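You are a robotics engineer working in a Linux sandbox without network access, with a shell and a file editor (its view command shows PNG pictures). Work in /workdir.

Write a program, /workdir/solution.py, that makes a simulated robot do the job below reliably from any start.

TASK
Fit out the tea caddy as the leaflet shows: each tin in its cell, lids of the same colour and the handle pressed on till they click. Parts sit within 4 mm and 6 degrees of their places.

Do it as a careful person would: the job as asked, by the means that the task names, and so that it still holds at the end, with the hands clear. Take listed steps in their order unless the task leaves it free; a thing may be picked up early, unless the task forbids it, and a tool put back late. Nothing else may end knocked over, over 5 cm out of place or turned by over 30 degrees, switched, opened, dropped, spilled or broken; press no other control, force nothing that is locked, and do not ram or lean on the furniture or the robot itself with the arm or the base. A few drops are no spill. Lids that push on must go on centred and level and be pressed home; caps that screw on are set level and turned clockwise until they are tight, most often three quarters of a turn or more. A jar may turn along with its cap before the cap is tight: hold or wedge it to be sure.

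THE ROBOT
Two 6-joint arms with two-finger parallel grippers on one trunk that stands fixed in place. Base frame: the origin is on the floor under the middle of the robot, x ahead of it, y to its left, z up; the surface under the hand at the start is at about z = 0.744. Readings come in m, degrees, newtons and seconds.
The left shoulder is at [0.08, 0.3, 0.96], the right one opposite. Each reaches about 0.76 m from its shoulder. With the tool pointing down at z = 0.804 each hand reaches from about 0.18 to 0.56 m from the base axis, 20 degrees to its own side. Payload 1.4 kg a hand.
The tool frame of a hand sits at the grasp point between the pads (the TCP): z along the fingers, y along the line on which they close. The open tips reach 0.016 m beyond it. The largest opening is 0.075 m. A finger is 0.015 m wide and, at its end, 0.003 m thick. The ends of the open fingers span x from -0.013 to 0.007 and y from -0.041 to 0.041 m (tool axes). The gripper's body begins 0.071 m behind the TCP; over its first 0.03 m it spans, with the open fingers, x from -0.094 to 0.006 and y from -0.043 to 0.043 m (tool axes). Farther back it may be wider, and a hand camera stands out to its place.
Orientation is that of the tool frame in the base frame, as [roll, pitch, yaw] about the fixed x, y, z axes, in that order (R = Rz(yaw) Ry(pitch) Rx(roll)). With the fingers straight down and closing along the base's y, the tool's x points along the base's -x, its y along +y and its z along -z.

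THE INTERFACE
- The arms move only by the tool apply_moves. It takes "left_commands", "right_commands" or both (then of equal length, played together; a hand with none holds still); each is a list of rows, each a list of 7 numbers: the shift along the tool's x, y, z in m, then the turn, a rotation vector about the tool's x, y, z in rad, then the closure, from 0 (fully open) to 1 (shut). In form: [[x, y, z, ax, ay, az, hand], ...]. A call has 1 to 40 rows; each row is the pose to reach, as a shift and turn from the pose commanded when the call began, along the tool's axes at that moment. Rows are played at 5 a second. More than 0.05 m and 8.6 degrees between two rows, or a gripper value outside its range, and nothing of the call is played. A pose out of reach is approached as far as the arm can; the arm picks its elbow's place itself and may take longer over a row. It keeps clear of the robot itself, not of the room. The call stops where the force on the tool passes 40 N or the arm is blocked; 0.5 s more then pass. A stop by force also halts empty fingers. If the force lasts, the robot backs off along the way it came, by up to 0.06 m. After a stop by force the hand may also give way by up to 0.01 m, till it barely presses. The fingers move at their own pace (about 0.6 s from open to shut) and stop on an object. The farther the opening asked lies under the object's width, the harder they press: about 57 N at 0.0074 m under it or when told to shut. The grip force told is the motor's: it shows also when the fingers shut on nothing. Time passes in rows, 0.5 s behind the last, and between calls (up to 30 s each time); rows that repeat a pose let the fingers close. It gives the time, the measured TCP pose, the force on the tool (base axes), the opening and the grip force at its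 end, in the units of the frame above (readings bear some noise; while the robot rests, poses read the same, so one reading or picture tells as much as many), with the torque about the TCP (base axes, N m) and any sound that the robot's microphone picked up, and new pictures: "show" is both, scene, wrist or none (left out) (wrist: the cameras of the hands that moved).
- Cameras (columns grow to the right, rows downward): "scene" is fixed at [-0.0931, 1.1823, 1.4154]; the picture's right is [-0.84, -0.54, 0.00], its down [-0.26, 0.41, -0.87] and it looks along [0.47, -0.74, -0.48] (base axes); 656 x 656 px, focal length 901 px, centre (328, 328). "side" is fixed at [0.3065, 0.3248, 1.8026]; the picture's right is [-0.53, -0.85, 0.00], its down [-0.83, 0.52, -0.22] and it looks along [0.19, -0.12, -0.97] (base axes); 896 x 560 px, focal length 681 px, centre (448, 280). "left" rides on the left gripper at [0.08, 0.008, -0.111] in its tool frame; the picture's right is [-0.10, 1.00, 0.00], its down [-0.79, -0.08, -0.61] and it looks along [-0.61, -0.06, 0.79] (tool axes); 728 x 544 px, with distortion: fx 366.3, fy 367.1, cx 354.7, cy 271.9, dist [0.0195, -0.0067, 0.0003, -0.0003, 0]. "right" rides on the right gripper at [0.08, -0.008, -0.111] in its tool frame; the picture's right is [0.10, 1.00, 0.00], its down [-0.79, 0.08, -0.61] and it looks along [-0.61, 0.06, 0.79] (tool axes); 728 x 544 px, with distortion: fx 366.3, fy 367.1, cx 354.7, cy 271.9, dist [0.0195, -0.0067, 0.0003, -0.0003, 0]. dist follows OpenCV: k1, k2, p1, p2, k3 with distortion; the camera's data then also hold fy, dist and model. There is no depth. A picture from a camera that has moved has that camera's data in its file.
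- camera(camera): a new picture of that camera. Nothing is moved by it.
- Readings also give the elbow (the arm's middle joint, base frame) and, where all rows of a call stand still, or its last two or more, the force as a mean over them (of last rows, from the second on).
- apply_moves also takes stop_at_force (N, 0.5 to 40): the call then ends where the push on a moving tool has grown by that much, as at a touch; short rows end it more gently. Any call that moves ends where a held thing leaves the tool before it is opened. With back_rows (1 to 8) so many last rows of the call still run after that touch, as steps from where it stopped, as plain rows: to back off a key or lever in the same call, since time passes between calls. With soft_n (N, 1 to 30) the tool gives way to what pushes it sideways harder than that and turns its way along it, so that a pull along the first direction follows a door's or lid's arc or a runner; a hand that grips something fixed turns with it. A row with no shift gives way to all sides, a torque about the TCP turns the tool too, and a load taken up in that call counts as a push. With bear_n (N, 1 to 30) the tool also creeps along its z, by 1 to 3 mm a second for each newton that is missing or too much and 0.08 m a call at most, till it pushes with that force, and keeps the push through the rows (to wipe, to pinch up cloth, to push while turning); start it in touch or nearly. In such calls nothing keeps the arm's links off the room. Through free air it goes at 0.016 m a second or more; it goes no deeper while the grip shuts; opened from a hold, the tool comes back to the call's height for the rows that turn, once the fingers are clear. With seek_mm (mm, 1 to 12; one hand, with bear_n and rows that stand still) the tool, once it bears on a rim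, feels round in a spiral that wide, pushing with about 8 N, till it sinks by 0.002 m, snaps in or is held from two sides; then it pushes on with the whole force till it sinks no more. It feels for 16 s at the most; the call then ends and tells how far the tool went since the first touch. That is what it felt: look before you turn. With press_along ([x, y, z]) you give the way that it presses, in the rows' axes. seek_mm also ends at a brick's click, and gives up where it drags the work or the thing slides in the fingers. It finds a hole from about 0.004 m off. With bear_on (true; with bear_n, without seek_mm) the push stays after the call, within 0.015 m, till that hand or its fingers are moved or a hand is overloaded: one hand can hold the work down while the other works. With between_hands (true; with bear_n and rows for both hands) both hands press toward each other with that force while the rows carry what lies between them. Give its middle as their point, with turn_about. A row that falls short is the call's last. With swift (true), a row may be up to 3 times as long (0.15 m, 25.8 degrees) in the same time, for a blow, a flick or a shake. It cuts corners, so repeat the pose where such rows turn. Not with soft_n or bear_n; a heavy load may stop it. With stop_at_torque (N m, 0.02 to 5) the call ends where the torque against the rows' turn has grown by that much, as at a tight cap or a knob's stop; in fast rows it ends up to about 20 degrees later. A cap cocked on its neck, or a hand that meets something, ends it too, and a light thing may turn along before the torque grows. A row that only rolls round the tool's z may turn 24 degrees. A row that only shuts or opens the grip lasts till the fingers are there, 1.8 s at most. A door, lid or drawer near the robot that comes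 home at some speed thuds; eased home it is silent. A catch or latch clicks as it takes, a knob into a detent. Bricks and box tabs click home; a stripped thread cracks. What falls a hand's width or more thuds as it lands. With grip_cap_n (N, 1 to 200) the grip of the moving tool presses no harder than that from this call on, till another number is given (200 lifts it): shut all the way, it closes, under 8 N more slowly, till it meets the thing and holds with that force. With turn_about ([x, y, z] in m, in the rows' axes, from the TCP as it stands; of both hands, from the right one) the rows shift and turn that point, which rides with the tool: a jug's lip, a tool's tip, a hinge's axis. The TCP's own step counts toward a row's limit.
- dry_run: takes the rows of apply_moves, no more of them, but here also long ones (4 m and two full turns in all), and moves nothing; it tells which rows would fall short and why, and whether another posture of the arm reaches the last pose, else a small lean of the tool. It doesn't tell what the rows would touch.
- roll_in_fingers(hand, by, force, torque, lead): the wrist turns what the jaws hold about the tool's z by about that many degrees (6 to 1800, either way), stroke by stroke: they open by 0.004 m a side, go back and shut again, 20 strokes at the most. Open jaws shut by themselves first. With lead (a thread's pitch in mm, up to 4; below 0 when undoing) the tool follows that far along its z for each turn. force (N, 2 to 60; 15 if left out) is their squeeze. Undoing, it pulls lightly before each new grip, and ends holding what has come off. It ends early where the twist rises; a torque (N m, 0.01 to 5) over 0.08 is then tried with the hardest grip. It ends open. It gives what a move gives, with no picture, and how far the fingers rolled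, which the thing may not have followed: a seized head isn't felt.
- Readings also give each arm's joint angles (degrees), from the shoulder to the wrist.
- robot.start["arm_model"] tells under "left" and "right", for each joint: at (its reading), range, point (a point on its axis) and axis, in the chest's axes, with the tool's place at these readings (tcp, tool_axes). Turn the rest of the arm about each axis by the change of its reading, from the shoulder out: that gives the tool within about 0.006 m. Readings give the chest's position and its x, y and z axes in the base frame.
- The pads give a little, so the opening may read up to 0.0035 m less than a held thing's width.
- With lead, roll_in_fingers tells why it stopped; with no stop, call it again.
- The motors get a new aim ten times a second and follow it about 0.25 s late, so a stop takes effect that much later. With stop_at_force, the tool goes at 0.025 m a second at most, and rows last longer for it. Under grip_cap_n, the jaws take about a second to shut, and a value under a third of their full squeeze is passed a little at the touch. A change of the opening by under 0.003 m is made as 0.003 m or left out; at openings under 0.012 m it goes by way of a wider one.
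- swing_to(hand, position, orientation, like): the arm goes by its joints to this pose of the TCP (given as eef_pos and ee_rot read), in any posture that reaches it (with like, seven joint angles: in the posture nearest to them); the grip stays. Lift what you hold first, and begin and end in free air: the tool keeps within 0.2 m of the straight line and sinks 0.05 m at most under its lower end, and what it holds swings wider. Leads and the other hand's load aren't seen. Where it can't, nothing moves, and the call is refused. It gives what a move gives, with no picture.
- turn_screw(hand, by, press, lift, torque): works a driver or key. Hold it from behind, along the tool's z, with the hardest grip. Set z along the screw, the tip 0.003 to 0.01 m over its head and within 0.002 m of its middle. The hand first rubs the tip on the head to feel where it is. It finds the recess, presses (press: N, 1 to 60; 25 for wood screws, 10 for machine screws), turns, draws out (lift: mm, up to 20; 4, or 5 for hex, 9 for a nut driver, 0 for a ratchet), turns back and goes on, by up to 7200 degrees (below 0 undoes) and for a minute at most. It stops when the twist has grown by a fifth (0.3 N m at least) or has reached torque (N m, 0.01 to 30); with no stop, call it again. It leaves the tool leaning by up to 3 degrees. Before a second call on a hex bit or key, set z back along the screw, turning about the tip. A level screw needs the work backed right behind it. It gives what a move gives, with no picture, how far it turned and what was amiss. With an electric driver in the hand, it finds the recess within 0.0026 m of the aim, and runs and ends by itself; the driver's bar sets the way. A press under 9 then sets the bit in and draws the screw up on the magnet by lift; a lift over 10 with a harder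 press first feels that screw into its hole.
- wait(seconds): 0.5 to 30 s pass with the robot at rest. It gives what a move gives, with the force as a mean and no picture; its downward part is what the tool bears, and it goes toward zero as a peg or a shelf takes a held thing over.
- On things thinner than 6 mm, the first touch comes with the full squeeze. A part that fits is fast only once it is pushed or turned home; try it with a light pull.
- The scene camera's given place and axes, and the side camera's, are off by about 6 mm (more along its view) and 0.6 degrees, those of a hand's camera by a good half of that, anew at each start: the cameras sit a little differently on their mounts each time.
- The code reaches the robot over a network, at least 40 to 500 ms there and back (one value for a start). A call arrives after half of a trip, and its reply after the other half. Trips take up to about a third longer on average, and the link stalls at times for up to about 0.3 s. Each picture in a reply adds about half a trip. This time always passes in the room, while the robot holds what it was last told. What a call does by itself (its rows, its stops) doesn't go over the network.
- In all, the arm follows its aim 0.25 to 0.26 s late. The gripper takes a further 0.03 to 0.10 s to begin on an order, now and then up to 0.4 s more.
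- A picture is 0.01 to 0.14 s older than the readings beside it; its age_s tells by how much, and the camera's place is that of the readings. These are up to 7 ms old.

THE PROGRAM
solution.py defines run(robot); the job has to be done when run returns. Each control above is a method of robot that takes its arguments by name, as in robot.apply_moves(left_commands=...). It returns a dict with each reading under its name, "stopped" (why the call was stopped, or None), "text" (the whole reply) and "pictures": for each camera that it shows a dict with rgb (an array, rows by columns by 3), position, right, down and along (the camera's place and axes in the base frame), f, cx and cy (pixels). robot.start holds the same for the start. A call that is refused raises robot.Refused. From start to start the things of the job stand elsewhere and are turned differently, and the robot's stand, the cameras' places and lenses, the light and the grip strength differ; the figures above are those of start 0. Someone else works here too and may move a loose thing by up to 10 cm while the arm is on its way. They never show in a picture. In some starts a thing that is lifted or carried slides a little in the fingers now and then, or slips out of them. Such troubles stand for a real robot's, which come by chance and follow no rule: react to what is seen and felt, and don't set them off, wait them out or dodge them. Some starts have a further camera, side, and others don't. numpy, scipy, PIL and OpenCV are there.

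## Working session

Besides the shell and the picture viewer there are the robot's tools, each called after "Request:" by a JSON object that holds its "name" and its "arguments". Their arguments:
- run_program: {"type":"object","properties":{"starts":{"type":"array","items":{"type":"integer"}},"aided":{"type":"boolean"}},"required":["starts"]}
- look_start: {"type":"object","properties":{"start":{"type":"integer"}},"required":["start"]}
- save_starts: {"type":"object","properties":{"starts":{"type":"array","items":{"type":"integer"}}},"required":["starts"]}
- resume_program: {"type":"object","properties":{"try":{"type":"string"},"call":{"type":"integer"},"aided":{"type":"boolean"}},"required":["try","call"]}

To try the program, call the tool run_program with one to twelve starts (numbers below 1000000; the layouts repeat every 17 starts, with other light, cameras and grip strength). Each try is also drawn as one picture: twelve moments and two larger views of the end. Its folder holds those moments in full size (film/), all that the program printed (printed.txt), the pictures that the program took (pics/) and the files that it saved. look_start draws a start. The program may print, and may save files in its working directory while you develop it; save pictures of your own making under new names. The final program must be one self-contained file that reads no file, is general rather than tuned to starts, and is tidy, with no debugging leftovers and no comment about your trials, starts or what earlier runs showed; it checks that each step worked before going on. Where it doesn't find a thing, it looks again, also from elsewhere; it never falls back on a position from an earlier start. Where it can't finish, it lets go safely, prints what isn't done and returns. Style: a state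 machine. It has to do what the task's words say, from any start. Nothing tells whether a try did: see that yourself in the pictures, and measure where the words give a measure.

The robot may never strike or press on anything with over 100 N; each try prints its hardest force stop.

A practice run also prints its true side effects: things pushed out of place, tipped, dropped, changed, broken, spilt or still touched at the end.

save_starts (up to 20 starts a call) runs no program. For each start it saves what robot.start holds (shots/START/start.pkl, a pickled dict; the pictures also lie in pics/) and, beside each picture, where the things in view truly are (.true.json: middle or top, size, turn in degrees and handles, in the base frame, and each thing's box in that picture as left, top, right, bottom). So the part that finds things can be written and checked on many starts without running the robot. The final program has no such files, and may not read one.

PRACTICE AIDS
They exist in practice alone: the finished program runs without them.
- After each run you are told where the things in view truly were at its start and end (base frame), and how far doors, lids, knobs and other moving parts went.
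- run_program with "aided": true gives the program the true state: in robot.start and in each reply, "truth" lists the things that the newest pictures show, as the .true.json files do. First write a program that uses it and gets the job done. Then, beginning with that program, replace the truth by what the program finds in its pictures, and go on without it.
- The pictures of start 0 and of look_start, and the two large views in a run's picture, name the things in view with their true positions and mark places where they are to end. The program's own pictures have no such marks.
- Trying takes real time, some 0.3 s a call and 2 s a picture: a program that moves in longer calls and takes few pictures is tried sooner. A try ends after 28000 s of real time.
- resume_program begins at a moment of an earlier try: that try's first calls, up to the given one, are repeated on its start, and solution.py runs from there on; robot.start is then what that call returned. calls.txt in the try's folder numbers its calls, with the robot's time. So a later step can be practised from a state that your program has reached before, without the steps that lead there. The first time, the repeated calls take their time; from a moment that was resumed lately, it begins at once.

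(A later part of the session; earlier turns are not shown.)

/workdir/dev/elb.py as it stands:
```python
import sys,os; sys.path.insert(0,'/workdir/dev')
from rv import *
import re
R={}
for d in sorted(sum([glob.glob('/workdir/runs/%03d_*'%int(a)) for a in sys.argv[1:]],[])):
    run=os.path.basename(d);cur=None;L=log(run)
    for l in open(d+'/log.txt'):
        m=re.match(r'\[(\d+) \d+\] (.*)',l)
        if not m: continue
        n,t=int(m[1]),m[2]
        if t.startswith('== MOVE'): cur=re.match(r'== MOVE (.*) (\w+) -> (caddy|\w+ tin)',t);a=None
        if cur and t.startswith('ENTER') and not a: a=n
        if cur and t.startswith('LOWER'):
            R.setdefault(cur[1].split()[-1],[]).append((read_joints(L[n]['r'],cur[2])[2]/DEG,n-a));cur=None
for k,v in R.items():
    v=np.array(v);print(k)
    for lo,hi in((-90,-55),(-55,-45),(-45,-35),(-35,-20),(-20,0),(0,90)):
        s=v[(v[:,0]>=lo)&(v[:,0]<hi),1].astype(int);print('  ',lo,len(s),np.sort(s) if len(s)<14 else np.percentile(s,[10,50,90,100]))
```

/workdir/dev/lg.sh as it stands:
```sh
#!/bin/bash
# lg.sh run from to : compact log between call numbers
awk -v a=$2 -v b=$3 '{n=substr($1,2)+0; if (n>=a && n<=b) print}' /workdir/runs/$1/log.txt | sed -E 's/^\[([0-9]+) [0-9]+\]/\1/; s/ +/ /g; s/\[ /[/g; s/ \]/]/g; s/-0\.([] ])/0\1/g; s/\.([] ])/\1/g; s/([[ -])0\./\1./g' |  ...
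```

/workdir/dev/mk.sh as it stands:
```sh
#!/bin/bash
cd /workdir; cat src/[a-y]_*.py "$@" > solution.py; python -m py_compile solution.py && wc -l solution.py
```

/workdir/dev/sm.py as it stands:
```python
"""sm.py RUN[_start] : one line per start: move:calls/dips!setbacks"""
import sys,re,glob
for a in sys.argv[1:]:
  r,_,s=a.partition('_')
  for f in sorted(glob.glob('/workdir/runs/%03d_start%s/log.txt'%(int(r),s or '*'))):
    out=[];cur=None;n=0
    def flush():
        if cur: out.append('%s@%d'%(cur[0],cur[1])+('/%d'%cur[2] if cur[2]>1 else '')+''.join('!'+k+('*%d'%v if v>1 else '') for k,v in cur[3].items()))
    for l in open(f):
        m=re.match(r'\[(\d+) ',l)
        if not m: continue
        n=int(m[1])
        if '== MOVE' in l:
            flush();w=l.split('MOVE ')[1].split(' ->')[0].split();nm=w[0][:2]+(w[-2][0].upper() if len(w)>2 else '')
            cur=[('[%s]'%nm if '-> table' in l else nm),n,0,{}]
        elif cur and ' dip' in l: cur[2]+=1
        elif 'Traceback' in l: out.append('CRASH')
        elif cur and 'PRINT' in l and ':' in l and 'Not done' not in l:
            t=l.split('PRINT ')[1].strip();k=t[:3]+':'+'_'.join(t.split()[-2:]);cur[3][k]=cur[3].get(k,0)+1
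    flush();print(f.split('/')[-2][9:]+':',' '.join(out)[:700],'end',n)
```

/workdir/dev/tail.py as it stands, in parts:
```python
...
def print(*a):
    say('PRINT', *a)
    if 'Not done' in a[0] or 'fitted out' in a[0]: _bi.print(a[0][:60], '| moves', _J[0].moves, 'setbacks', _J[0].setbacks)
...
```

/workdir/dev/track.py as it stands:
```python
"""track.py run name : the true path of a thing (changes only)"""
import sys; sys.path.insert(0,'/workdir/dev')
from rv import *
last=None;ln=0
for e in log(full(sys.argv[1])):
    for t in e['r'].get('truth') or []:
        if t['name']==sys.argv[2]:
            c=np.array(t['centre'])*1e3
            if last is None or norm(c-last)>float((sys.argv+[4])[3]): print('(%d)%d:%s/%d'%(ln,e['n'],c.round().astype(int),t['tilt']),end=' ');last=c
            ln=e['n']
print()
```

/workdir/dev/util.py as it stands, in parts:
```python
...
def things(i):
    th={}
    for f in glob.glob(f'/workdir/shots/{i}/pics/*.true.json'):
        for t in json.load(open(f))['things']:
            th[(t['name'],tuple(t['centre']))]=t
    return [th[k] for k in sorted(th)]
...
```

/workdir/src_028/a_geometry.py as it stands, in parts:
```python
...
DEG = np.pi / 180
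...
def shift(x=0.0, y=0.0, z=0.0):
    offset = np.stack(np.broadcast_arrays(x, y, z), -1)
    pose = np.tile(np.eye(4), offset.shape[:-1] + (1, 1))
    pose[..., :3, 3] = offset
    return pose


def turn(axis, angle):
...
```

```bash
cd /workdir; export OMP_NUM_THREADS=1; cat dev/var.py; python dev/var.py | cut -c1-200; python - <<'E'
import sys; sys.path.insert(0,'/workdir/dev')
from lib import *
a={t['name']:t for t in util.things(28)};b={t['name']:t for t in util.things(11)}
P=lambda t:shift(*np.array(t['centre'])*1e3)@turn('z',t['yaw']*DEG)
T=P(b['tea caddy'])@inv(P(a['tea caddy']))
for n in a:
    if 'lid' in n: print(n,(T@P(a[n]))[:3,3],n in b and b[n]['centre'])
E
ls runs | grep "start11$\|start45\|start62"; ls shots/11/pics
```

```text
import sys; sys.path.insert(0,'/workdir/dev')
import util,numpy as np,os,collections
V=collections.defaultdict(list)
for i in sorted(int(x) for x in os.listdir('/workdir/shots')):
    th=util.things(i);d={t['name']:np.array(t['centre'][:2])*1e3 for t in th}
    far=max(min(np.hypot(*(p-(60,s*300))) for s in (-1,1)) for n,p in d.items() if ' tin' in n and 'lid' not in n)
    farl=max(min(np.hypot(*(p-(60,s*300))) for s in (-1,1)) for n,p in d.items() if 'lid' in n)
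    near=min(p[0] for p in d.values())
    for v in V[i%17]:
        if np.abs(v[0]-d['tea caddy']).max()<6: v[1].append(i);break
    else: V[i%17].append((d['tea caddy'],[i],far,farl,near))
for k in V: print(k,' | '.join('%s T%d L%d x%d'%(','.join(map(str,v[1])),*v[2:]) for v in V[k]))
0 0,17,34,51,68,85 T618 L439 x339
1 1 T739 L464 x286 | 18 T867 L521 x205 | 35 T974 L636 x334 | 52,86 T962 L616 x286 | 69 T716 L445 x229
2 2,19,87 T604 L589 x378 | 36,53 T544 L532 x293 | 70 T632 L637 x396
3 3,20,37,54,71,88 T610 L454 x377
4 4,21,38,55,72,89 T500 L568 x237
5 5,39,56,73,90 T753 L562 x363 | 22 T590 L451 x219
6 6,40,74 T613 L725 x357 | 23,57,91 T563 L675 x307
7 7,24,41,58,75,92 T598 L653 x366
8 8,25,59 T676 L439 x335 | 42,76,93 T630 L401 x285
9 9,26,60,77,94 T648 L496 x362 | 43 T598 L457 x312
10 10,44,61,78,95 T700 L746 x337 | 27 T658 L679 x276
11 11,45,62 T767 L537 x158 | 28,79,96 T697 L611 x306
12 12,46,80 T641 L483 x327 | 29,63 T547 L391 x229
13 13,81 T561 L695 x280 | 30,47,64 T622 L743 x336
14 14,31,48,65,82 T678 L659 x378
15 15,32,66,83 T567 L615 x207 | 49 T801 L534 x236
16 16,33,50,67,84 T698 L634 x317
blue tin lid [ 157.92 -218.59  741.  ] [0.158, -0.219, 0.741]
green tin lid [ 256.21 -183.94  741.  ] [0.256, -0.184, 0.741]
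orange tin lid [   3.07 -323.95  741.  ] False
purple tin lid [208.13 -84.95 741.  ] [0.208, -0.085, 0.741]
red tin lid [498.75  67.08 741.  ] [0.499, 0.067, 0.741]
yellow tin lid [ 590.67 -215.76  741.  ] [0.591, -0.216, 0.741]
005_start11
024_start11
000_left.json
000_left.png
000_left.true.json
000_right.json
000_right.png
000_right.true.json
000_scene.json
000_scene.png
000_scene.true.json
000_side.json
000_side.png
000_side.true.json
```

```bash
cd /workdir; export OMP_NUM_THREADS=1; rm -rf src_029; cp -r src src_029; dev/mk.sh dev/tail.py && python dev/fake.py 33 2>&1 | tail -1; df -h . | tail -1
```

```text
2308 solution.py
[353 751] PRINT The caddy is fitted out.
/dev/vda        252G   17G   65G  20% /
```

Request:
{"name": "run_program", "arguments": {"starts": [100,101,102,103,104,105,106,107,108,109,110,111], "aided": true}}

```text
start 100: the program ran to its end; ended at 1098 s after 438 calls; force stops 0; side effects: none; picture: runs/029_start100/film.png
truly, at the start (base frame, m): tea caddy middle [0.629, -0.157, 0.759], turned 149.0 degrees; long divider middle [0.443, -0.432, 0.761], turned -127.0 degrees; short divider middle [0.379, -0.385, 0.761], turned -127.0 degrees; short divider middle [0.411, -0.409, 0.761], turned -127.0 degrees; green tea tin middle [0.818, -0.041, 0.772], turned 50.0 degrees; red tea tin middle [0.643, -0.006, 0.772], turned -146.0 degrees; yellow tea tin middle [0.693, 0.063, 0.772], turned 74.0 degrees; blue tea tin middle [0.504, -0.049, 0.772], turned 25.0 degrees; orange tea tin middle [0.456, 0.056, 0.772], turned 27.0 degrees; purple tea tin middle [0.594, 0.111, 0.772], turned 26.0 degrees; green tin lid middle [0.473, -0.217, 0.744], turned -129.0 degrees; red tin lid middle [0.512, 0.136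, 0.744], turned 159.0 degrees; yellow tin lid middle [0.241, -0.42, 0.744], turned 57.0 degrees; blue tin lid middle [0.578, -0.431, 0.744], turned -24.0 degrees; orange tin lid middle [0.236, -0.308, 0.744], turned 44.0 degrees; purple tin lid middle [0.341, -0.238, 0.744], turned 99.0 degrees
truly, at the end (base frame, m): tea caddy middle [0.446, -0.078, 0.759], turned 149.0 degrees; long divider middle [0.445, -0.078, 0.762], turned 149.0 degrees; short divider middle [0.47, -0.093, 0.762], turned -121.0 degrees; short divider middle [0.42, -0.063, 0.762], turned -121.0 degrees; green tea tin middle [0.818, -0.041, 0.772], turned 50.0 degrees; red tea tin middle [0.428, -0.102, 0.778], turned 156.0 degrees; yellow tea tin middle [0.38, -0.074, 0.778], turned 63.0 degrees; blue tea tin middle [0.508, -0.084, 0.778], turned -26.0 degrees; orange tea tin middle [0.459, -0.052, 0.778], turned -15.0 degrees; purple tea tin middle [0.409, -0.022, 0.778], turned -25.0 degrees; green tin lid middle [0.473, -0.217, 0.744], turned -129.0 degrees; red tin lid middle [0.428, -0.102, 0.812], turned 88.0 degrees; yellow tin lid middle [0.38, -0.074, 0.812], turned -125.0 degrees; blue tin lid middle [0.508, -0.084, 0.812], turned 16.0 degrees; orange tin lid middle [0.459, -0.052, 0.812], turned -138.0 degrees; purple tin lid middle [0.409, -0.022, 0.812], turned -153.0 degrees
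Not done: green tin, green lid | moves 19 setbacks 1

start 101: the program ran to its end; ended at 1163 s after 487 calls; force stops 0; side effects: none; picture: runs/029_start101/film.png
truly, at the start (base frame, m): tea caddy middle [0.529, 0.007, 0.759], turned 89.0 degrees; long divider middle [0.507, -0.235, 0.761], turned -100.0 degrees; short divider middle [0.429, -0.221, 0.761], turned -100.0 degrees; short divider middle [0.468, -0.228, 0.761], turned -100.0 degrees; green tea tin middle [0.632, 0.293, 0.772], turned -26.0 degrees; red tea tin middle [0.442, 0.346, 0.772], turned 94.0 degrees; yellow tea tin middle [0.459, 0.265, 0.772], turned -13.0 degrees; blue tea tin middle [0.758, 0.318, 0.772], turned -97.0 degrees; orange tea tin middle [0.659, 0.008, 0.772], turned -160.0 degrees; purple tea tin middle [0.718, 0.12, 0.772], turned -73.0 degrees; green tin lid middle [0.367, -0.124, 0.744], turned 75.0 degrees; red tin lid middle [0.466, 0.177, 0.744], turned 157.0 degrees; yellow tin lid middle [0.665, -0.11, 0.744], turned 134.0 degrees; blue tin lid middle [0.317, -0.224, 0.744], turned 169.0 degrees; orange tin lid middle [0.389, -0.385, 0.744], turned -58.0 degrees; purple tin lid middle [0.409, 0.094, 0.744], turned 13.0 degrees
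truly, at the end (base frame, m): tea caddy middle [0.514, 0.009, 0.759], turned 87.0 degrees; long divider middle [0.514, 0.009, 0.762], turned -93.0 degrees; short divider middle [0.516, 0.039, 0.762], turned 177.0 degrees; short divider middle [0.513, -0.02, 0.762], turned 177.0 degrees; green tea tin middle [0.48, -0.046, 0.778], turned -71.0 degrees; red tea tin middle [0.483, 0.013, 0.778], turned 22.0 degrees; yellow tea tin middle [0.486, 0.068, 0.778], turned 151.0 degrees; blue tea tin middle [0.539, -0.051, 0.778], turned -92.0 degrees; orange tea tin middle [0.542, 0.01, 0.778], turned -165.0 degrees; purple tea tin middle [0.614, 0.047, 0.762], turned -12.0 degrees; green tin lid middle [0.48, -0.046, 0.812], turned 172.0 degrees; red tin lid middle [0.483, 0.013, 0.812], turned 123.0 degrees; yellow tin lid middle [0.486, 0.068, 0.812], turned 111.0 degrees; blue tin lid middle [0.539, -0.051, 0.812], turned 116.0 degrees; orange tin lid middle [0.542, 0.01, 0.812], turned 58.0 degrees; purple tin lid middle [0.409, 0.094, 0.744], turned 13.0 degrees
Not done: purple tin, purple lid | moves 17 setbacks 1

start 102: the program ran to its end; ended at 1297 s after 577 calls; force stops 0; side effects: none; picture: runs/029_start102/film.png
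truly, at the start (base frame, m): tea caddy middle [0.527, 0.186, 0.766], turned -84.0 degrees; long divider middle [0.655, -0.04, 0.768], turned -87.0 degrees; short divider middle [0.575, -0.044, 0.768], turned -87.0 degrees; short divider middle [0.615, -0.042, 0.768], turned -87.0 degrees; green tea tin middle [0.339, 0.387, 0.779], turned -168.0 degrees; red tea tin middle [0.451, 0.381, 0.779], turned 99.0 degrees; yellow tea tin middle [0.641, 0.268, 0.779], turned -166.0 degrees; blue tea tin middle [0.653, 0.123, 0.779], turned 71.0 degrees; orange tea tin middle [0.385, 0.247, 0.779], turned 168.0 degrees; purple tea tin middle [0.548, 0.367, 0.779], turned 20.0 degrees; green tin lid middle [0.42, -0.048, 0.751], turned 166.0 degrees; red tin lid middle [0.346, 0.524, 0.751], turned -77.0 degrees; yellow tin lid middle [0.392, 0.08, 0.751], turned 52.0 degrees; blue tin lid middle [0.473, -0.18, 0.751], turned 81.0 degrees; orange tin lid middle [0.362, -0.2, 0.751], turned 71.0 degrees; purple tin lid middle [0.378, 0.165, 0.751], turned 25.0 degrees
truly, at the end (base frame, m): tea caddy middle [0.518, 0.188, 0.766], turned -85.0 degrees; long divider middle [0.517, 0.188, 0.769], turned -85.0 degrees; short divider middle [0.515, 0.218, 0.769], turned 5.0 degrees; short divider middle [0.52, 0.159, 0.769], turned 5.0 degrees; green tea tin middle [0.539, 0.249, 0.785], turned -93.0 degrees; red tea tin middle [0.545, 0.19, 0.785], turned -105.0 degrees; yellow tea tin middle [0.55, 0.133, 0.785], turned 170.0 degrees; blue tea tin middle [0.48, 0.245, 0.785], turned 47.0 degrees; orange tea tin middle [0.486, 0.187, 0.785], turned -132.0 degrees; purple tea tin middle [0.492, 0.128, 0.785], turned -12.0 degrees; green tin lid middle [0.539, 0.249,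 0.819], turned -178.0 degrees; red tin lid middle [0.545, 0.19, 0.819], turned -131.0 degrees; yellow tin lid middle [0.55, 0.133, 0.819], turned 47.0 degrees; blue tin lid middle [0.48, 0.245, 0.819], turned 17.0 degrees; orange tin lid middle [0.486, 0.187, 0.819], turned 97.0 degrees; purple tin lid middle [0.492, 0.128, 0.819], turned -39.0 degrees
The caddy is fitted out. | moves 21 setbacks 0

start 103: the program ran to its end; ended at 1339 s after 532 calls; force stops 0; side effects: none; picture: runs/029_start103/film.png
truly, at the start (base frame, m): tea caddy middle [0.672, 0.032, 0.754], turned -126.0 degrees; long divider middle [0.544, -0.222, 0.756], turned -108.0 degrees; short divider middle [0.468, -0.197, 0.756], turned -108.0 degrees; short divider middle [0.506, -0.209, 0.756], turned -108.0 degrees; green tea tin middle [1.023, 0.155, 0.768], turned 106.0 degrees; red tea tin middle [0.699, 0.398, 0.768], turned 86.0 degrees; yellow tea tin middle [0.809, 0.157, 0.768], turned 15.0 degrees; blue tea tin middle [0.514, 0.113, 0.768], turned -119.0 degrees; orange tea tin middle [0.899, 0.264, 0.768], turned -164.0 degrees; purple tea tin middle [0.751, -0.064, 0.768], turned -7.0 degrees; green tin lid middle [0.51, 0.018, 0.739], turned 126.0 degrees; red tin lid middle [0.602, 0.157, 0.739], turned -21.0 degrees; yellow tin lid middle [0.411, -0.009, 0.739], turned -28.0 degrees; blue tin lid middle [0.334, -0.194, 0.739], turned -175.0 degrees; orange tin lid middle [0.35, -0.097, 0.739], turned -74.0 degrees; purple tin lid middle [0.695, 0.264, 0.739], turned 112.0 degrees
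truly, at the end (base frame, m): tea caddy middle [0.48, 0.025, 0.754], turned -103.0 degrees; long divider middle [0.48, 0.026, 0.757], turned -103.0 degrees; short divider middle [0.487, 0.055, 0.757], turned 167.0 degrees; short divider middle [0.473, -0.003, 0.757], turned 167.0 degrees; green tea tin middle [1.023, 0.155, 0.768], turned 106.0 degrees; red tea tin middle [0.508, 0.022, 0.774], turned 46.0 degrees; yellow tea tin middle [0.494, -0.036, 0.774], turned -80.0 degrees; blue tea tin middle [0.465, 0.09, 0.774], turned -122.0 degrees; orange tea tin middle [0.899, 0.264, 0.768], turned -164.0 degrees; purple tea tin middle [0.437, -0.022, 0.774], turned -21.0 degrees; green tin lid middle [0.532, 0.231, 0.739], turned -15.0 degrees; red tin lid middle [0.508, 0.022, 0.808], turned 176.0 degrees; yellow tin lid middle [0.494, -0.036, 0.808], turned 38.0 degrees; blue tin lid middle [0.465, 0.09, 0.808], turned -138.0 degrees; orange tin lid middle [0.35, -0.097, 0.739], turned -74.0 degrees; purple tin lid middle [0.437, -0.022, 0.808], turned 68.0 degrees
Not done: green tin, green lid, orange tin, orange lid | moves 23 setbacks 1

start 104: the program ran to its end; ended at 1658 s after 713 calls; force stops 0; side effects: none; picture: runs/029_start104/film.png
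truly, at the start (base frame, m): tea caddy middle [0.624, -0.019, 0.768], turned 22.0 degrees; long divider middle [0.778, -0.236, 0.77], turned -68.0 degrees; short divider middle [0.704, -0.266, 0.77], turned -68.0 degrees; short divider middle [0.741, -0.251, 0.77], turned -68.0 degrees; green tea tin middle [0.528, 0.336, 0.782], turned -81.0 degrees; red tea tin middle [0.664, 0.276, 0.782], turned 118.0 degrees; yellow tea tin middle [0.469, 0.184, 0.782], turned 83.0 degrees; blue tea tin middle [0.434, 0.282, 0.782], turned 109.0 degrees; orange tea tin middle [0.512, 0.1, 0.782], turned 161.0 degrees; purple tea tin middle [0.607, 0.398, 0.782], turned -33.0 degrees; green tin lid middle [0.472, -0.114, 0.753], turned 1.0 degrees; red tin lid middle [0.378, 0.198, 0.753], turned 15.0 degrees; yellow tin lid middle [0.599, -0.167, 0.753], turned -79.0 degrees; blue tin lid middle [0.532, -0.414, 0.753], turned -179.0 degrees; orange tin lid middle [0.608, -0.297, 0.753], turned -4.0 degrees; purple tin lid middle [0.631, 0.155, 0.753], turned 20.0 degrees
truly, at the end (base frame, m): tea caddy middle [0.479, 0.02, 0.768], turned -1.0 degrees; long divider middle [0.479, 0.021, 0.771], turned -1.0 degrees; short divider middle [0.449, 0.021, 0.771], turned 88.0 degrees; short divider middle [0.508, 0.02, 0.771], turned 89.0 degrees; green tea tin middle [0.419, 0.051, 0.788], turned -123.0 degrees; red tea tin middle [0.478, 0.051, 0.788], turned 97.0 degrees; yellow tea tin middle [0.537, 0.049, 0.788], turned -30.0 degrees; blue tea tin middle [0.418, -0.006, 0.788], turned -92.0 degrees; orange tea tin middle [0.476, -0.009, 0.788], turned -140.0 degrees; purple tea tin middle [0.536, -0.008, 0.788], turned -96.0 degrees; green tin lid middle [0.419,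 0.051, 0.821], turned -141.0 degrees; red tin lid middle [0.478, 0.051, 0.821], turned -96.0 degrees; yellow tin lid middle [0.537, 0.049, 0.821], turned -81.0 degrees; blue tin lid middle [0.418, -0.006, 0.821], turned -60.0 degrees; orange tin lid middle [0.476, -0.009, 0.821], turned 67.0 degrees; purple tin lid middle [0.536, -0.008, 0.821], turned -10.0 degrees
The caddy is fitted out. | moves 29 setbacks 1

start 105: the program ran to its end; ended at 1246 s after 496 calls; force stops 0; side effects: none; picture: runs/029_start105/film.png
truly, at the start (base frame, m): tea caddy middle [0.598, 0.064, 0.754], turned 6.0 degrees; long divider middle [0.567, -0.155, 0.756], turned -67.0 degrees; short divider middle [0.493, -0.186, 0.756], turned -67.0 degrees; short divider middle [0.53, -0.171, 0.756], turned -67.0 degrees; green tea tin middle [0.48, 0.32, 0.767], turned -39.0 degrees; red tea tin middle [0.647, 0.189, 0.767], turned -82.0 degrees; yellow tea tin middle [0.391, 0.313, 0.767], turned 159.0 degrees; blue tea tin middle [0.499, 0.197, 0.767], turned 4.0 degrees; orange tea tin middle [0.658, 0.423, 0.767], turned 90.0 degrees; purple tea tin middle [0.562, 0.354, 0.767], turned 120.0 degrees; green tin lid middle [0.377, -0.117, 0.739], turned 79.0 degrees; red tin lid middle [0.443, 0.417, 0.739], turned -6.0 degrees; yellow tin lid middle [0.39, -0.217, 0.739], turned -23.0 degrees; blue tin lid middle [0.51, -0.362, 0.739], turned -70.0 degrees; orange tin lid middle [0.406, -0.313, 0.739], turned 77.0 degrees; purple tin lid middle [0.408, 0.088, 0.739], turned -73.0 degrees
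truly, at the end (base frame, m): tea caddy middle [0.41, 0.004, 0.754], turned 19.0 degrees; long divider middle [0.41, 0.004, 0.757], turned 19.0 degrees; short divider middle [0.438, 0.013, 0.757], turned 109.0 degrees; short divider middle [0.382, -0.006, 0.757], turned 109.0 degrees; green tea tin middle [0.343, 0.014, 0.773], turned 109.0 degrees; red tea tin middle [0.398, 0.033, 0.773], turned -51.0 degrees; yellow tea tin middle [0.454, 0.051, 0.773], turned 27.0 degrees; blue tea tin middle [0.361, -0.042, 0.773], turned 174.0 degrees; orange tea tin middle [0.417, -0.023, 0.773], turned 39.0 degrees; purple tea tin middle [0.473, -0.004, 0.773], turned 69.0 degrees; green tin lid middle [0.343, 0.014, 0.807], turned 156.0 degrees; red tin lid middle [0.398, 0.033, 0.807], turned -137.0 degrees; yellow tin lid middle [0.454, 0.051, 0.807], turned 35.0 degrees; blue tin lid middle [0.361, -0.042, 0.807], turned -1.0 degrees; orange tin lid middle [0.417, -0.023, 0.807], turned 135.0 degrees; purple tin lid middle [0.473, -0.004, 0.807], turned 15.0 degrees
The caddy is fitted out. | moves 20 setbacks 0

start 106: the program ran to its end; ended at 1396 s after 583 calls; force stops 0; side effects: none; picture: runs/029_start106/film.png
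truly, at the start (base frame, m): tea caddy middle [0.498, 0.125, 0.762], turned -80.0 degrees; long divider middle [0.689, -0.091, 0.764], turned -84.0 degrees; short divider middle [0.609, -0.099, 0.764], turned -84.0 degrees; short divider middle [0.649, -0.095, 0.764], turned -84.0 degrees; green tea tin middle [0.45, 0.468, 0.776], turned 117.0 degrees; red tea tin middle [0.429, 0.272, 0.776], turned -7.0 degrees; yellow tea tin middle [0.358, 0.481, 0.776], turned 75.0 degrees; blue tea tin middle [0.559, 0.297, 0.776], turned 87.0 degrees; orange tea tin middle [0.338, 0.374, 0.776], turned -106.0 degrees; purple tea tin middle [0.546, 0.421, 0.776], turned -141.0 degrees; green tin lid middle [0.623, 0.223, 0.747], turned -57.0 degrees; red tin lid middle [0.237, 0.469, 0.747], turned -171.0 degrees; yellow tin lid middle [0.425, -0.077, 0.747], turned -23.0 degrees; blue tin lid middle [0.337, -0.114, 0.747], turned -34.0 degrees; orange tin lid middle [0.486, -0.213, 0.747], turned -107.0 degrees; purple tin lid middle [0.244, 0.383, 0.747], turned 91.0 degrees
truly, at the end (base frame, m): tea caddy middle [0.492, 0.126, 0.762], turned -80.0 degrees; long divider middle [0.492, 0.126, 0.765], turned -80.0 degrees; short divider middle [0.487, 0.156, 0.765], turned 10.0 degrees; short divider middle [0.497, 0.098, 0.765], turned 10.0 degrees; green tea tin middle [0.509, 0.19, 0.782], turned 88.0 degrees; red tea tin middle [0.519, 0.133, 0.782], turned -7.0 degrees; yellow tea tin middle [0.528, 0.075, 0.782], turned 15.0 degrees; blue tea tin middle [0.451, 0.181, 0.782], turned 147.0 degrees; orange tea tin middle [0.461, 0.121, 0.782], turned -7.0 degrees; purple tea tin middle [0.471, 0.064, 0.782], turned -31.0 degrees; green tin lid middle [0.509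, 0.19, 0.815], turned -87.0 degrees; red tin lid middle [0.519, 0.133, 0.815], turned -30.0 degrees; yellow tin lid middle [0.528, 0.075, 0.815], turned -42.0 degrees; blue tin lid middle [0.451, 0.181, 0.815], turned -35.0 degrees; orange tin lid middle [0.461, 0.121, 0.815], turned 163.0 degrees; purple tin lid middle [0.471, 0.064, 0.815], turned -80.0 degrees
The caddy is fitted out. | moves 23 setbacks 1

start 107: the program ran to its end; ended at 1286 s after 572 calls; force stops 0; side effects: none; picture: runs/029_start107/film.png
truly, at the start (base frame, m): tea caddy middle [0.465, 0.143, 0.759], turned -78.0 degrees; long divider middle [0.607, -0.085, 0.761], turned -88.0 degrees; short divider middle [0.527, -0.088, 0.761], turned -88.0 degrees; short divider middle [0.567, -0.087, 0.761], turned -88.0 degrees; green tea tin middle [0.281, 0.463, 0.772], turned -79.0 degrees; red tea tin middle [0.626, 0.22, 0.772], turned -108.0 degrees; yellow tea tin middle [0.508, 0.325, 0.772], turned 66.0 degrees; blue tea tin middle [0.635, 0.434, 0.772], turned -120.0 degrees; orange tea tin middle [0.353, 0.302, 0.772], turned 52.0 degrees; purple tea tin middle [0.519, 0.489, 0.772], turned -115.0 degrees; green tin lid middle [0.423, -0.032, 0.744], turned -137.0 degrees; red tin lid middle [0.219, 0.238, 0.744], turned -95.0 degrees; yellow tin lid middle [0.439, -0.172, 0.744], turned 114.0 degrees; blue tin lid middle [0.317, -0.013, 0.744], turned -158.0 degrees; orange tin lid middle [0.459, -0.28, 0.744], turned -19.0 degrees; purple tin lid middle [0.315, 0.174, 0.744], turned -156.0 degrees
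truly, at the end (base frame, m): tea caddy middle [0.417, 0.145, 0.759], turned -89.0 degrees; long divider middle [0.417, 0.145, 0.762], turned -89.0 degrees; short divider middle [0.417, 0.116, 0.762], turned 1.0 degrees; short divider middle [0.416, 0.175, 0.762], turned 1.0 degrees; green tea tin middle [0.443, 0.206, 0.778], turned -137.0 degrees; red tea tin middle [0.445, 0.148, 0.778], turned -153.0 degrees; yellow tea tin middle [0.445, 0.088, 0.778], turned -144.0 degrees; blue tea tin middle [0.385, 0.204, 0.778], turned -87.0 degrees; orange tea tin middle [0.385, 0.143, 0.778], turned 153.0 degrees; purple tea tin middle [0.387, 0.087, 0.778], turned -164.0 degrees; green tin lid middle [0.443, 0.206, 0.812], turned -105.0 degrees; red tin lid middle [0.445, 0.148, 0.812], turned 15.0 degrees; yellow tin lid middle [0.445, 0.088, 0.812], turned -15.0 degrees; blue tin lid middle [0.385, 0.204, 0.812], turned -63.0 degrees; orange tin lid middle [0.385, 0.143, 0.812], turned -48.0 degrees; purple tin lid middle [0.387, 0.087, 0.812], turned -34.0 degrees
The caddy is fitted out. | moves 24 setbacks 1

start 108: the program ran to its end; ended at 1239 s after 498 calls; force stops 0; side effects: none; picture: runs/029_start108/film.png
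truly, at the start (base frame, m): tea caddy middle [0.503, -0.001, 0.754], turned -92.0 degrees; long divider middle [0.559, -0.288, 0.756], turned -86.0 degrees; short divider middle [0.479, -0.293, 0.756], turned -86.0 degrees; short divider middle [0.519, -0.29, 0.756], turned -86.0 degrees; green tea tin middle [0.336, 0.335, 0.768], turned 132.0 degrees; red tea tin middle [0.518, 0.18, 0.768], turned -149.0 degrees; yellow tea tin middle [0.426, 0.212, 0.768], turned -85.0 degrees; blue tea tin middle [0.512, 0.381, 0.768], turned -80.0 degrees; orange tea tin middle [0.623, 0.277, 0.768], turned 144.0 degrees; purple tea tin middle [0.61, 0.184, 0.768], turned 125.0 degrees; green tin lid middle [0.37, -0.051, 0.739], turned 148.0 degrees; red tin lid middle [0.333, 0.059, 0.739], turned -41.0 degrees; yellow tin lid middle [0.395, -0.206, 0.739], turned 73.0 degrees; blue tin lid middle [0.734, -0.266, 0.739], turned 31.0 degrees; orange tin lid middle [0.309, -0.255, 0.739], turned -91.0 degrees; purple tin lid middle [0.307, -0.163, 0.739], turned 63.0 degrees
truly, at the end (base frame, m): tea caddy middle [0.453, -0.006, 0.754], turned -69.0 degrees; long divider middle [0.453, -0.006, 0.757], turned 111.0 degrees; short divider middle [0.463, -0.033, 0.757], turned 21.0 degrees; short divider middle [0.443, 0.022, 0.757], turned 21.0 degrees; green tea tin middle [0.458, 0.06, 0.774], turned -179.0 degrees; red tea tin middle [0.479, 0.006, 0.774], turned -158.0 degrees; yellow tea tin middle [0.5, -0.05, 0.774], turned -115.0 degrees; blue tea tin middle [0.403, 0.037, 0.774], turned 157.0 degrees; orange tea tin middle [0.423, -0.015, 0.774], turned 26.0 degrees; purple tea tin middle [0.444, -0.07, 0.774], turned 127.0 degrees; green tin lid middle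 [0.458, 0.06, 0.807], turned -4.0 degrees; red tin lid middle [0.479, 0.006, 0.807], turned 168.0 degrees; yellow tin lid middle [0.5, -0.05, 0.807], turned -16.0 degrees; blue tin lid middle [0.403, 0.037, 0.807], turned 101.0 degrees; orange tin lid middle [0.423, -0.015, 0.807], turned 50.0 degrees; purple tin lid middle [0.444, -0.07, 0.807], turned 174.0 degrees
The caddy is fitted out. | moves 20 setbacks 0

start 109: the program ran to its end; ended at 1468 s after 593 calls; force stops 0; side effects: none; picture: runs/029_start109/film.png
truly, at the start (base frame, m): tea caddy middle [0.534, 0.052, 0.767], turned -96.0 degrees; long divider middle [0.62, -0.194, 0.769], turned -86.0 degrees; short divider middle [0.54, -0.2, 0.769], turned -86.0 degrees; short divider middle [0.58, -0.197, 0.769], turned -86.0 degrees; green tea tin middle [0.421, 0.395, 0.781], turned -47.0 degrees; red tea tin middle [0.655, 0.363, 0.781], turned 42.0 degrees; yellow tea tin middle [0.402, 0.172, 0.781], turned 159.0 degrees; blue tea tin middle [0.592, 0.257, 0.781], turned 1.0 degrees; orange tea tin middle [0.39, 0.261, 0.781], turned -178.0 degrees; purple tea tin middle [0.473, 0.258, 0.781], turned 76.0 degrees; green tin lid middle [0.366, -0.048, 0.752], turned 89.0 degrees; red tin lid middle [0.672, 0.071, 0.752], turned 164.0 degrees; yellow tin lid middle [0.458, -0.363, 0.752], turned -97.0 degrees; blue tin lid middle [0.381, -0.259, 0.752], turned 170.0 degrees; orange tin lid middle [0.453, -0.255, 0.752], turned -99.0 degrees; purple tin lid middle [0.41, 0.028, 0.752], turned 3.0 degrees
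truly, at the end (base frame, m): tea caddy middle [0.469, 0.03, 0.767], turned -96.0 degrees; long divider middle [0.469, 0.03, 0.77], turned -96.0 degrees; short divider middle [0.466, 0.001, 0.77], turned 174.0 degrees; short divider middle [0.472, 0.059, 0.77], turned 174.0 degrees; green tea tin middle [0.503, 0.087, 0.787], turned -112.0 degrees; red tea tin middle [0.496, 0.029, 0.787], turned -34.0 degrees; yellow tea tin middle [0.489, -0.034, 0.787], turned 150.0 degrees; blue tea tin middle [0.444, 0.091, 0.787], turned -17.0 degrees; orange tea tin middle [0.438, 0.034, 0.787], turned 55.0 degrees; purple tea tin middle [0.433, -0.028, 0.787], turned 29.0 degrees; green tin lid middle [0.503, 0.087, 0.821], turned 32.0 degrees; red tin lid middle [0.496, 0.029, 0.821], turned 147.0 degrees; yellow tin lid middle [0.489, -0.034, 0.821], turned -53.0 degrees; blue tin lid middle [0.444, 0.091, 0.821], turned 143.0 degrees; orange tin lid middle [0.438, 0.034, 0.821], turned -46.0 degrees; purple tin lid middle [0.433, -0.028, 0.821], turned 56.0 degrees
The caddy is fitted out. | moves 22 setbacks 0

start 110: the program ran to its end; ended at 1235 s after 534 calls; force stops 0; side effects: none; picture: runs/029_start110/film.png
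truly, at the start (base frame, m): tea caddy middle [0.544, 0.033, 0.764], turned -99.0 degrees; long divider middle [0.595, -0.239, 0.766], turned -95.0 degrees; short divider middle [0.515, -0.232, 0.766], turned -95.0 degrees; short divider middle [0.555, -0.236, 0.766], turned -95.0 degrees; green tea tin middle [0.594, 0.245, 0.778], turned 81.0 degrees; red tea tin middle [0.43, 0.446, 0.778], turned 11.0 degrees; yellow tea tin middle [0.678, 0.024, 0.778], turned -85.0 degrees; blue tea tin middle [0.521, 0.359, 0.778], turned 102.0 degrees; orange tea tin middle [0.335, 0.352, 0.778], turned -72.0 degrees; purple tea tin middle [0.676, 0.36, 0.778], turned 75.0 degrees; green tin lid middle [0.394, 0.112, 0.749], turned 19.0 degrees; red tin lid middle [0.418, 0.2, 0.749], turned -9.0 degrees; yellow tin lid middle [0.4, -0.201, 0.749], turned 3.0 degrees; blue tin lid middle [0.39, -0.106, 0.749], turned 99.0 degrees; orange tin lid middle [0.384, 0.003, 0.749], turned -67.0 degrees; purple tin lid middle [0.417, 0.307, 0.749], turned -166.0 degrees
truly, at the end (base frame, m): tea caddy middle [0.495, 0.032, 0.764], turned -98.0 degrees; long divider middle [0.495, 0.032, 0.767], turned -98.0 degrees; short divider middle [0.491, 0.003, 0.767], turned 172.0 degrees; short divider middle [0.499, 0.062, 0.767], turned 172.0 degrees; green tea tin middle [0.531, 0.088, 0.784], turned 64.0 degrees; red tea tin middle [0.523, 0.031, 0.784], turned -76.0 degrees; yellow tea tin middle [0.514, -0.032, 0.784], turned -93.0 degrees; blue tea tin middle [0.473, 0.095, 0.784], turned 15.0 degrees; orange tea tin middle [0.465, 0.039, 0.784], turned 80.0 degrees; purple tea tin middle [0.456, -0.02, 0.784], turned 95.0 degrees; green tin lid middle [0.531, 0.088,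 0.817], turned 11.0 degrees; red tin lid middle [0.523, 0.031, 0.817], turned 23.0 degrees; yellow tin lid middle [0.514, -0.032, 0.817], turned 15.0 degrees; blue tin lid middle [0.473, 0.095, 0.817], turned 91.0 degrees; orange tin lid middle [0.465, 0.039, 0.817], turned -54.0 degrees; purple tin lid middle [0.456, -0.02, 0.817], turned 115.0 degrees
The caddy is fitted out. | moves 20 setbacks 0

start 111: the program ran to its end; ended at 1469 s after 567 calls; force stops 0; side effects: none; picture: runs/029_start111/film.png
truly, at the start (base frame, m): tea caddy middle [0.532, 0.141, 0.762], turned -85.0 degrees; long divider middle [0.615, -0.157, 0.764], turned -94.0 degrees; short divider middle [0.535, -0.152, 0.764], turned -94.0 degrees; short divider middle [0.575, -0.155, 0.764], turned -94.0 degrees; green tea tin middle [0.657, 0.455, 0.776], turned 79.0 degrees; red tea tin middle [0.642, 0.352, 0.776], turned -136.0 degrees; yellow tea tin middle [0.397, 0.436, 0.776], turned -161.0 degrees; blue tea tin middle [0.461, 0.336, 0.776], turned -121.0 degrees; orange tea tin middle [0.362, 0.212, 0.776], turned -99.0 degrees; purple tea tin middle [0.706, 0.245, 0.776], turned 144.0 degrees; green tin lid middle [0.473, -0.024, 0.747], turned -21.0 degrees; red tin lid middle [0.381, 0.34, 0.747], turned -87.0 degrees; yellow tin lid middle [0.39, -0.049, 0.747], turned -98.0 degrees; blue tin lid middle [0.401, -0.21, 0.747], turned -92.0 degrees; orange tin lid middle [0.381, -0.13, 0.747], turned -61.0 degrees; purple tin lid middle [0.394, 0.092, 0.747], turned -21.0 degrees
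truly, at the end (base frame, m): tea caddy middle [0.48, 0.078, 0.762], turned -96.0 degrees; long divider middle [0.48, 0.078, 0.765], turned -96.0 degrees; short divider middle [0.483, 0.107, 0.765], turned -6.0 degrees; short divider middle [0.477, 0.049, 0.765], turned 174.0 degrees; green tea tin middle [0.513, 0.135, 0.782], turned 73.0 degrees; red tea tin middle [0.507, 0.077, 0.782], turned 158.0 degrees; yellow tea tin middle [0.501, 0.019, 0.782], turned 112.0 degrees; blue tea tin middle [0.455, 0.139, 0.782], turned -47.0 degrees; orange tea tin middle [0.451, 0.082, 0.782], turned -165.0 degrees; purple tea tin middle [0.443, 0.025, 0.782], turned -179.0 degrees; green tin lid middle [0.513, 0.135, 0.815], turned -178.0 degrees; red tin lid middle [0.507, 0.077, 0.815], turned 127.0 degrees; yellow tin lid middle [0.501, 0.019, 0.815], turned -96.0 degrees; blue tin lid middle [0.455, 0.139, 0.815], turned -29.0 degrees; orange tin lid middle [0.451, 0.082, 0.815], turned -26.0 degrees; purple tin lid middle [0.443, 0.025, 0.815], turned -56.0 degrees
The caddy is fitted out. | moves 21 setbacks 0
```

```bash
cd /workdir; export OMP_NUM_THREADS=1; python dev/sm.py 29 | tr ' ' '\n' | grep ":\|/\|!" | tr '\n' ' '; echo; n=$(grep "MOVE purple tin" runs/029_start101/log.txt | head -1 | sed 's/\[\([0-9]*\).*/\1/'); dev/lg.sh 029_start101 $n $((n+22)) 150 | grep -v " go "; python dev/track.py 29_101 "purple tea tin" 6;  python dev/elb.py 29 | head -7
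```

```text
100: yeL@375!GRI:fell_short 101: seD@81/2 puT@212!CAR:measured_one orL@282/2 ha@427/2 102: ha@473/4 103: [yeT]@242!GRI:yellow_tin 104: [orT]@8!LIF:measured_one seD@280/3 105: 106: reL@356!GRI:red_lid ha@482/3 107: orT@285!LIF:measured_one 108: 109: ha@523/2 110: 111: ha@478/2 
212 look lr ca ra reT 10 [-2.3 -.5 .1] lean [-.2 -.1]
212 == MOVE purple tin left -> caddy cost 2.9 tilt 56 from [715 120] to [545 66]
212 REACH
215 look l puT 1 
215 GRIP
216 settle 1 2 [.3 .5 1.2 0 -.2 .1]
218 settle 1 1.50 [-.2 .8 .9 0 0 .1]
219 fingers 46 49.20 19.30
219 LIFT
220 CARRY
221 REPLY stopped in row 12 (left hand): the held thing left the tool; the commanded pose is now the measured one ['stopped in row 12 (left hand): the
222 PRINT CARRY: stopped in row 12 (left hand): the held thing left the tool; the commanded pose is now the measured one
222 RECOVER
222 RETRIEVE
223 fingers 55 55.10 .10
225 look lrs ca ra puT 14 
225 == MOVE orange tin right -> caddy cost 2.3 tilt 50 from [660 -14] to [542 7]
225 REACH
229 look r orT 3 
229 GRIP
230 settle 1 2 [-.3 -1 -.5 0 0 -.2]
232 settle 1 1.50 [-.3 -.6 -1.3 0 .1 -.2]
233 fingers 46 48.80 20.20
233 LIFT
234 CARRY
(0)0:[718 120 772]/0 (219)220:[712 121 817]/1 (220)221:[614  47 762]/90 
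divider
   -90 0 []
   -55 0 []
   -45 9 [10 10 14 14 16 17 18 20 38]
   -35 15 [ 8.8 17.  28.2 29. ]
   -20 8 [11 11 11 12 13 15 16 18]
   0 4 [ 5  6 12 21]
```

```bash
cd /workdir && ls && wc -l src/*.py && python dev/sm.py 29
```

```text
__pycache__
dev
maps
pics
runs
shots
solution.py
src
src_019
src_023
src_025
src_028
src_029
src_old1
src_old2
start0
v
   191 src/a_geometry.py
   199 src/b_shapes.py
   112 src/c_picture.py
   279 src/d_world.py
   223 src/e_lookout.py
   214 src/f_arms.py
   162 src/g_planner.py
   391 src/h_strategy.py
   462 src/j_job.py
  2233 total
100: [blT]@8 [ca]@24 loD@46 fiD@78 seD@115 reT@147 yeT@173 blT@200 orT@232 puT@259 blL@286 orL@308 reL@329 puL@353 yeL@375!GRI:fell_short yeL@385 ha@412 end 438
101: loD@8 fiD@49 seD@81/2 grT@130 yeT@161 reT@187 puT@212!CAR:measured_one orT@225 blT@252 orL@282/2 blL@327 yeL@354 reL@379 grL@405 ha@427/2 end 487
102: [grL]@8 [blL]@26 [ra]@45 loD@64 fiD@113 seD@145 yeT@180 reT@206 grT@236 puT@260 orT@286 blT@310 yeL@338 reL@361 grL@386 puL@409 orL@429 blL@453 ha@473/4 [ra]@557 end 577
103: [grL]@8 [reL]@26 [blT]@43 [yeL]@58 [ca]@76 loD@100 fiD@133 seD@174 reT@211 reT@215 [yeT]@242!GRI:yellow_tin [yeT]@267 yeT@286 blT@313 puT@341 reL@376 yeL@404 blL@431 puL@461 ha@489 end 532
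104: [orT]@8!LIF:measured_one [yeT]@23 [orT]@40 [ca]@57 [yeL]@81 [blL]@96 [orL]@112 [ra]@127 [ra]@156 [ra]@181 [ra]@197 loD@210 fiD@250 seD@280/3 yeT@340 reT@368 grT@394 puT@421 orT@446 blT@473 yeL@503 puL@531 reL@555 orL@578 grL@604 blL@632 ha@656 [ra]@690 end 713
105: [puL]@8 [ca]@24 [ra]@47 loD@62 fiD@99 seD@130 yeT@161 reT@186 grT@213 puT@238 orT@263 blT@288 puL@313 yeL@337 orL@363 reL@386 blL@411 grL@437 ha@458 end 496
106: [yeL]@8 [orL]@28 [ra]@43 loD@66 fiD@104 seD@140 yeT@183 reT@207 grT@233 puT@258 orT@285 blT@311 yeL@334 reL@356!GRI:red_lid reL@364 reL@367 grL@392 puL@414 orL@440 blL@460 ha@482/3 [ra]@558 end 583
107: [ca]@8 [grL]@26 [yeL]@44 [ra]@60 loD@79 fiD@118 seD@148 yeT@183 reT@210 grT@235 puT@258 orT@285!LIF:measured_one orT@298 blT@321 yeL@347 reL@375 grL@404 puL@432 orL@461 blL@486 ha@510 [ra]@550 end 572
108: [ra]@8 [ca]@22 loD@37 fiD@83 seD@115 yeT@150 reT@176 grT@202 puT@230 orT@254 blT@281 yeL@305 reL@337 grL@359 puL@382 orL@403 [ha]@426 blL@444 ha@465 end 498
109: [orL]@8 [ra]@26 [puL]@44 [ca]@61 loD@79 fiD@112 seD@157 grT@196 reT@225 yeT@252 blT@278 orT@306 puT@333 grL@360 reL@389 yeL@416 blL@449 orL@475 puL@498 ha@523/2 [ra]@572 end 593
110: [ca]@8 [ra]@25 loD@41 fiD@83 seD@131 grT@180 reT@206 yeT@232 blT@260 orT@289 puT@322 grL@347 reL@371 yeL@393 blL@414 orL@435 puL@460 ha@482 [ra]@515 end 534
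111: [grL]@8 [ca]@26 [ra]@43 loD@59 fiD@96 seD@147 grT@176 reT@204 yeT@232 blT@258 orT@282 puT@307 grL@334 reL@360 yeL@382 blL@409 orL@435 puL@456 ha@478/2 [ra]@548 end 567
```

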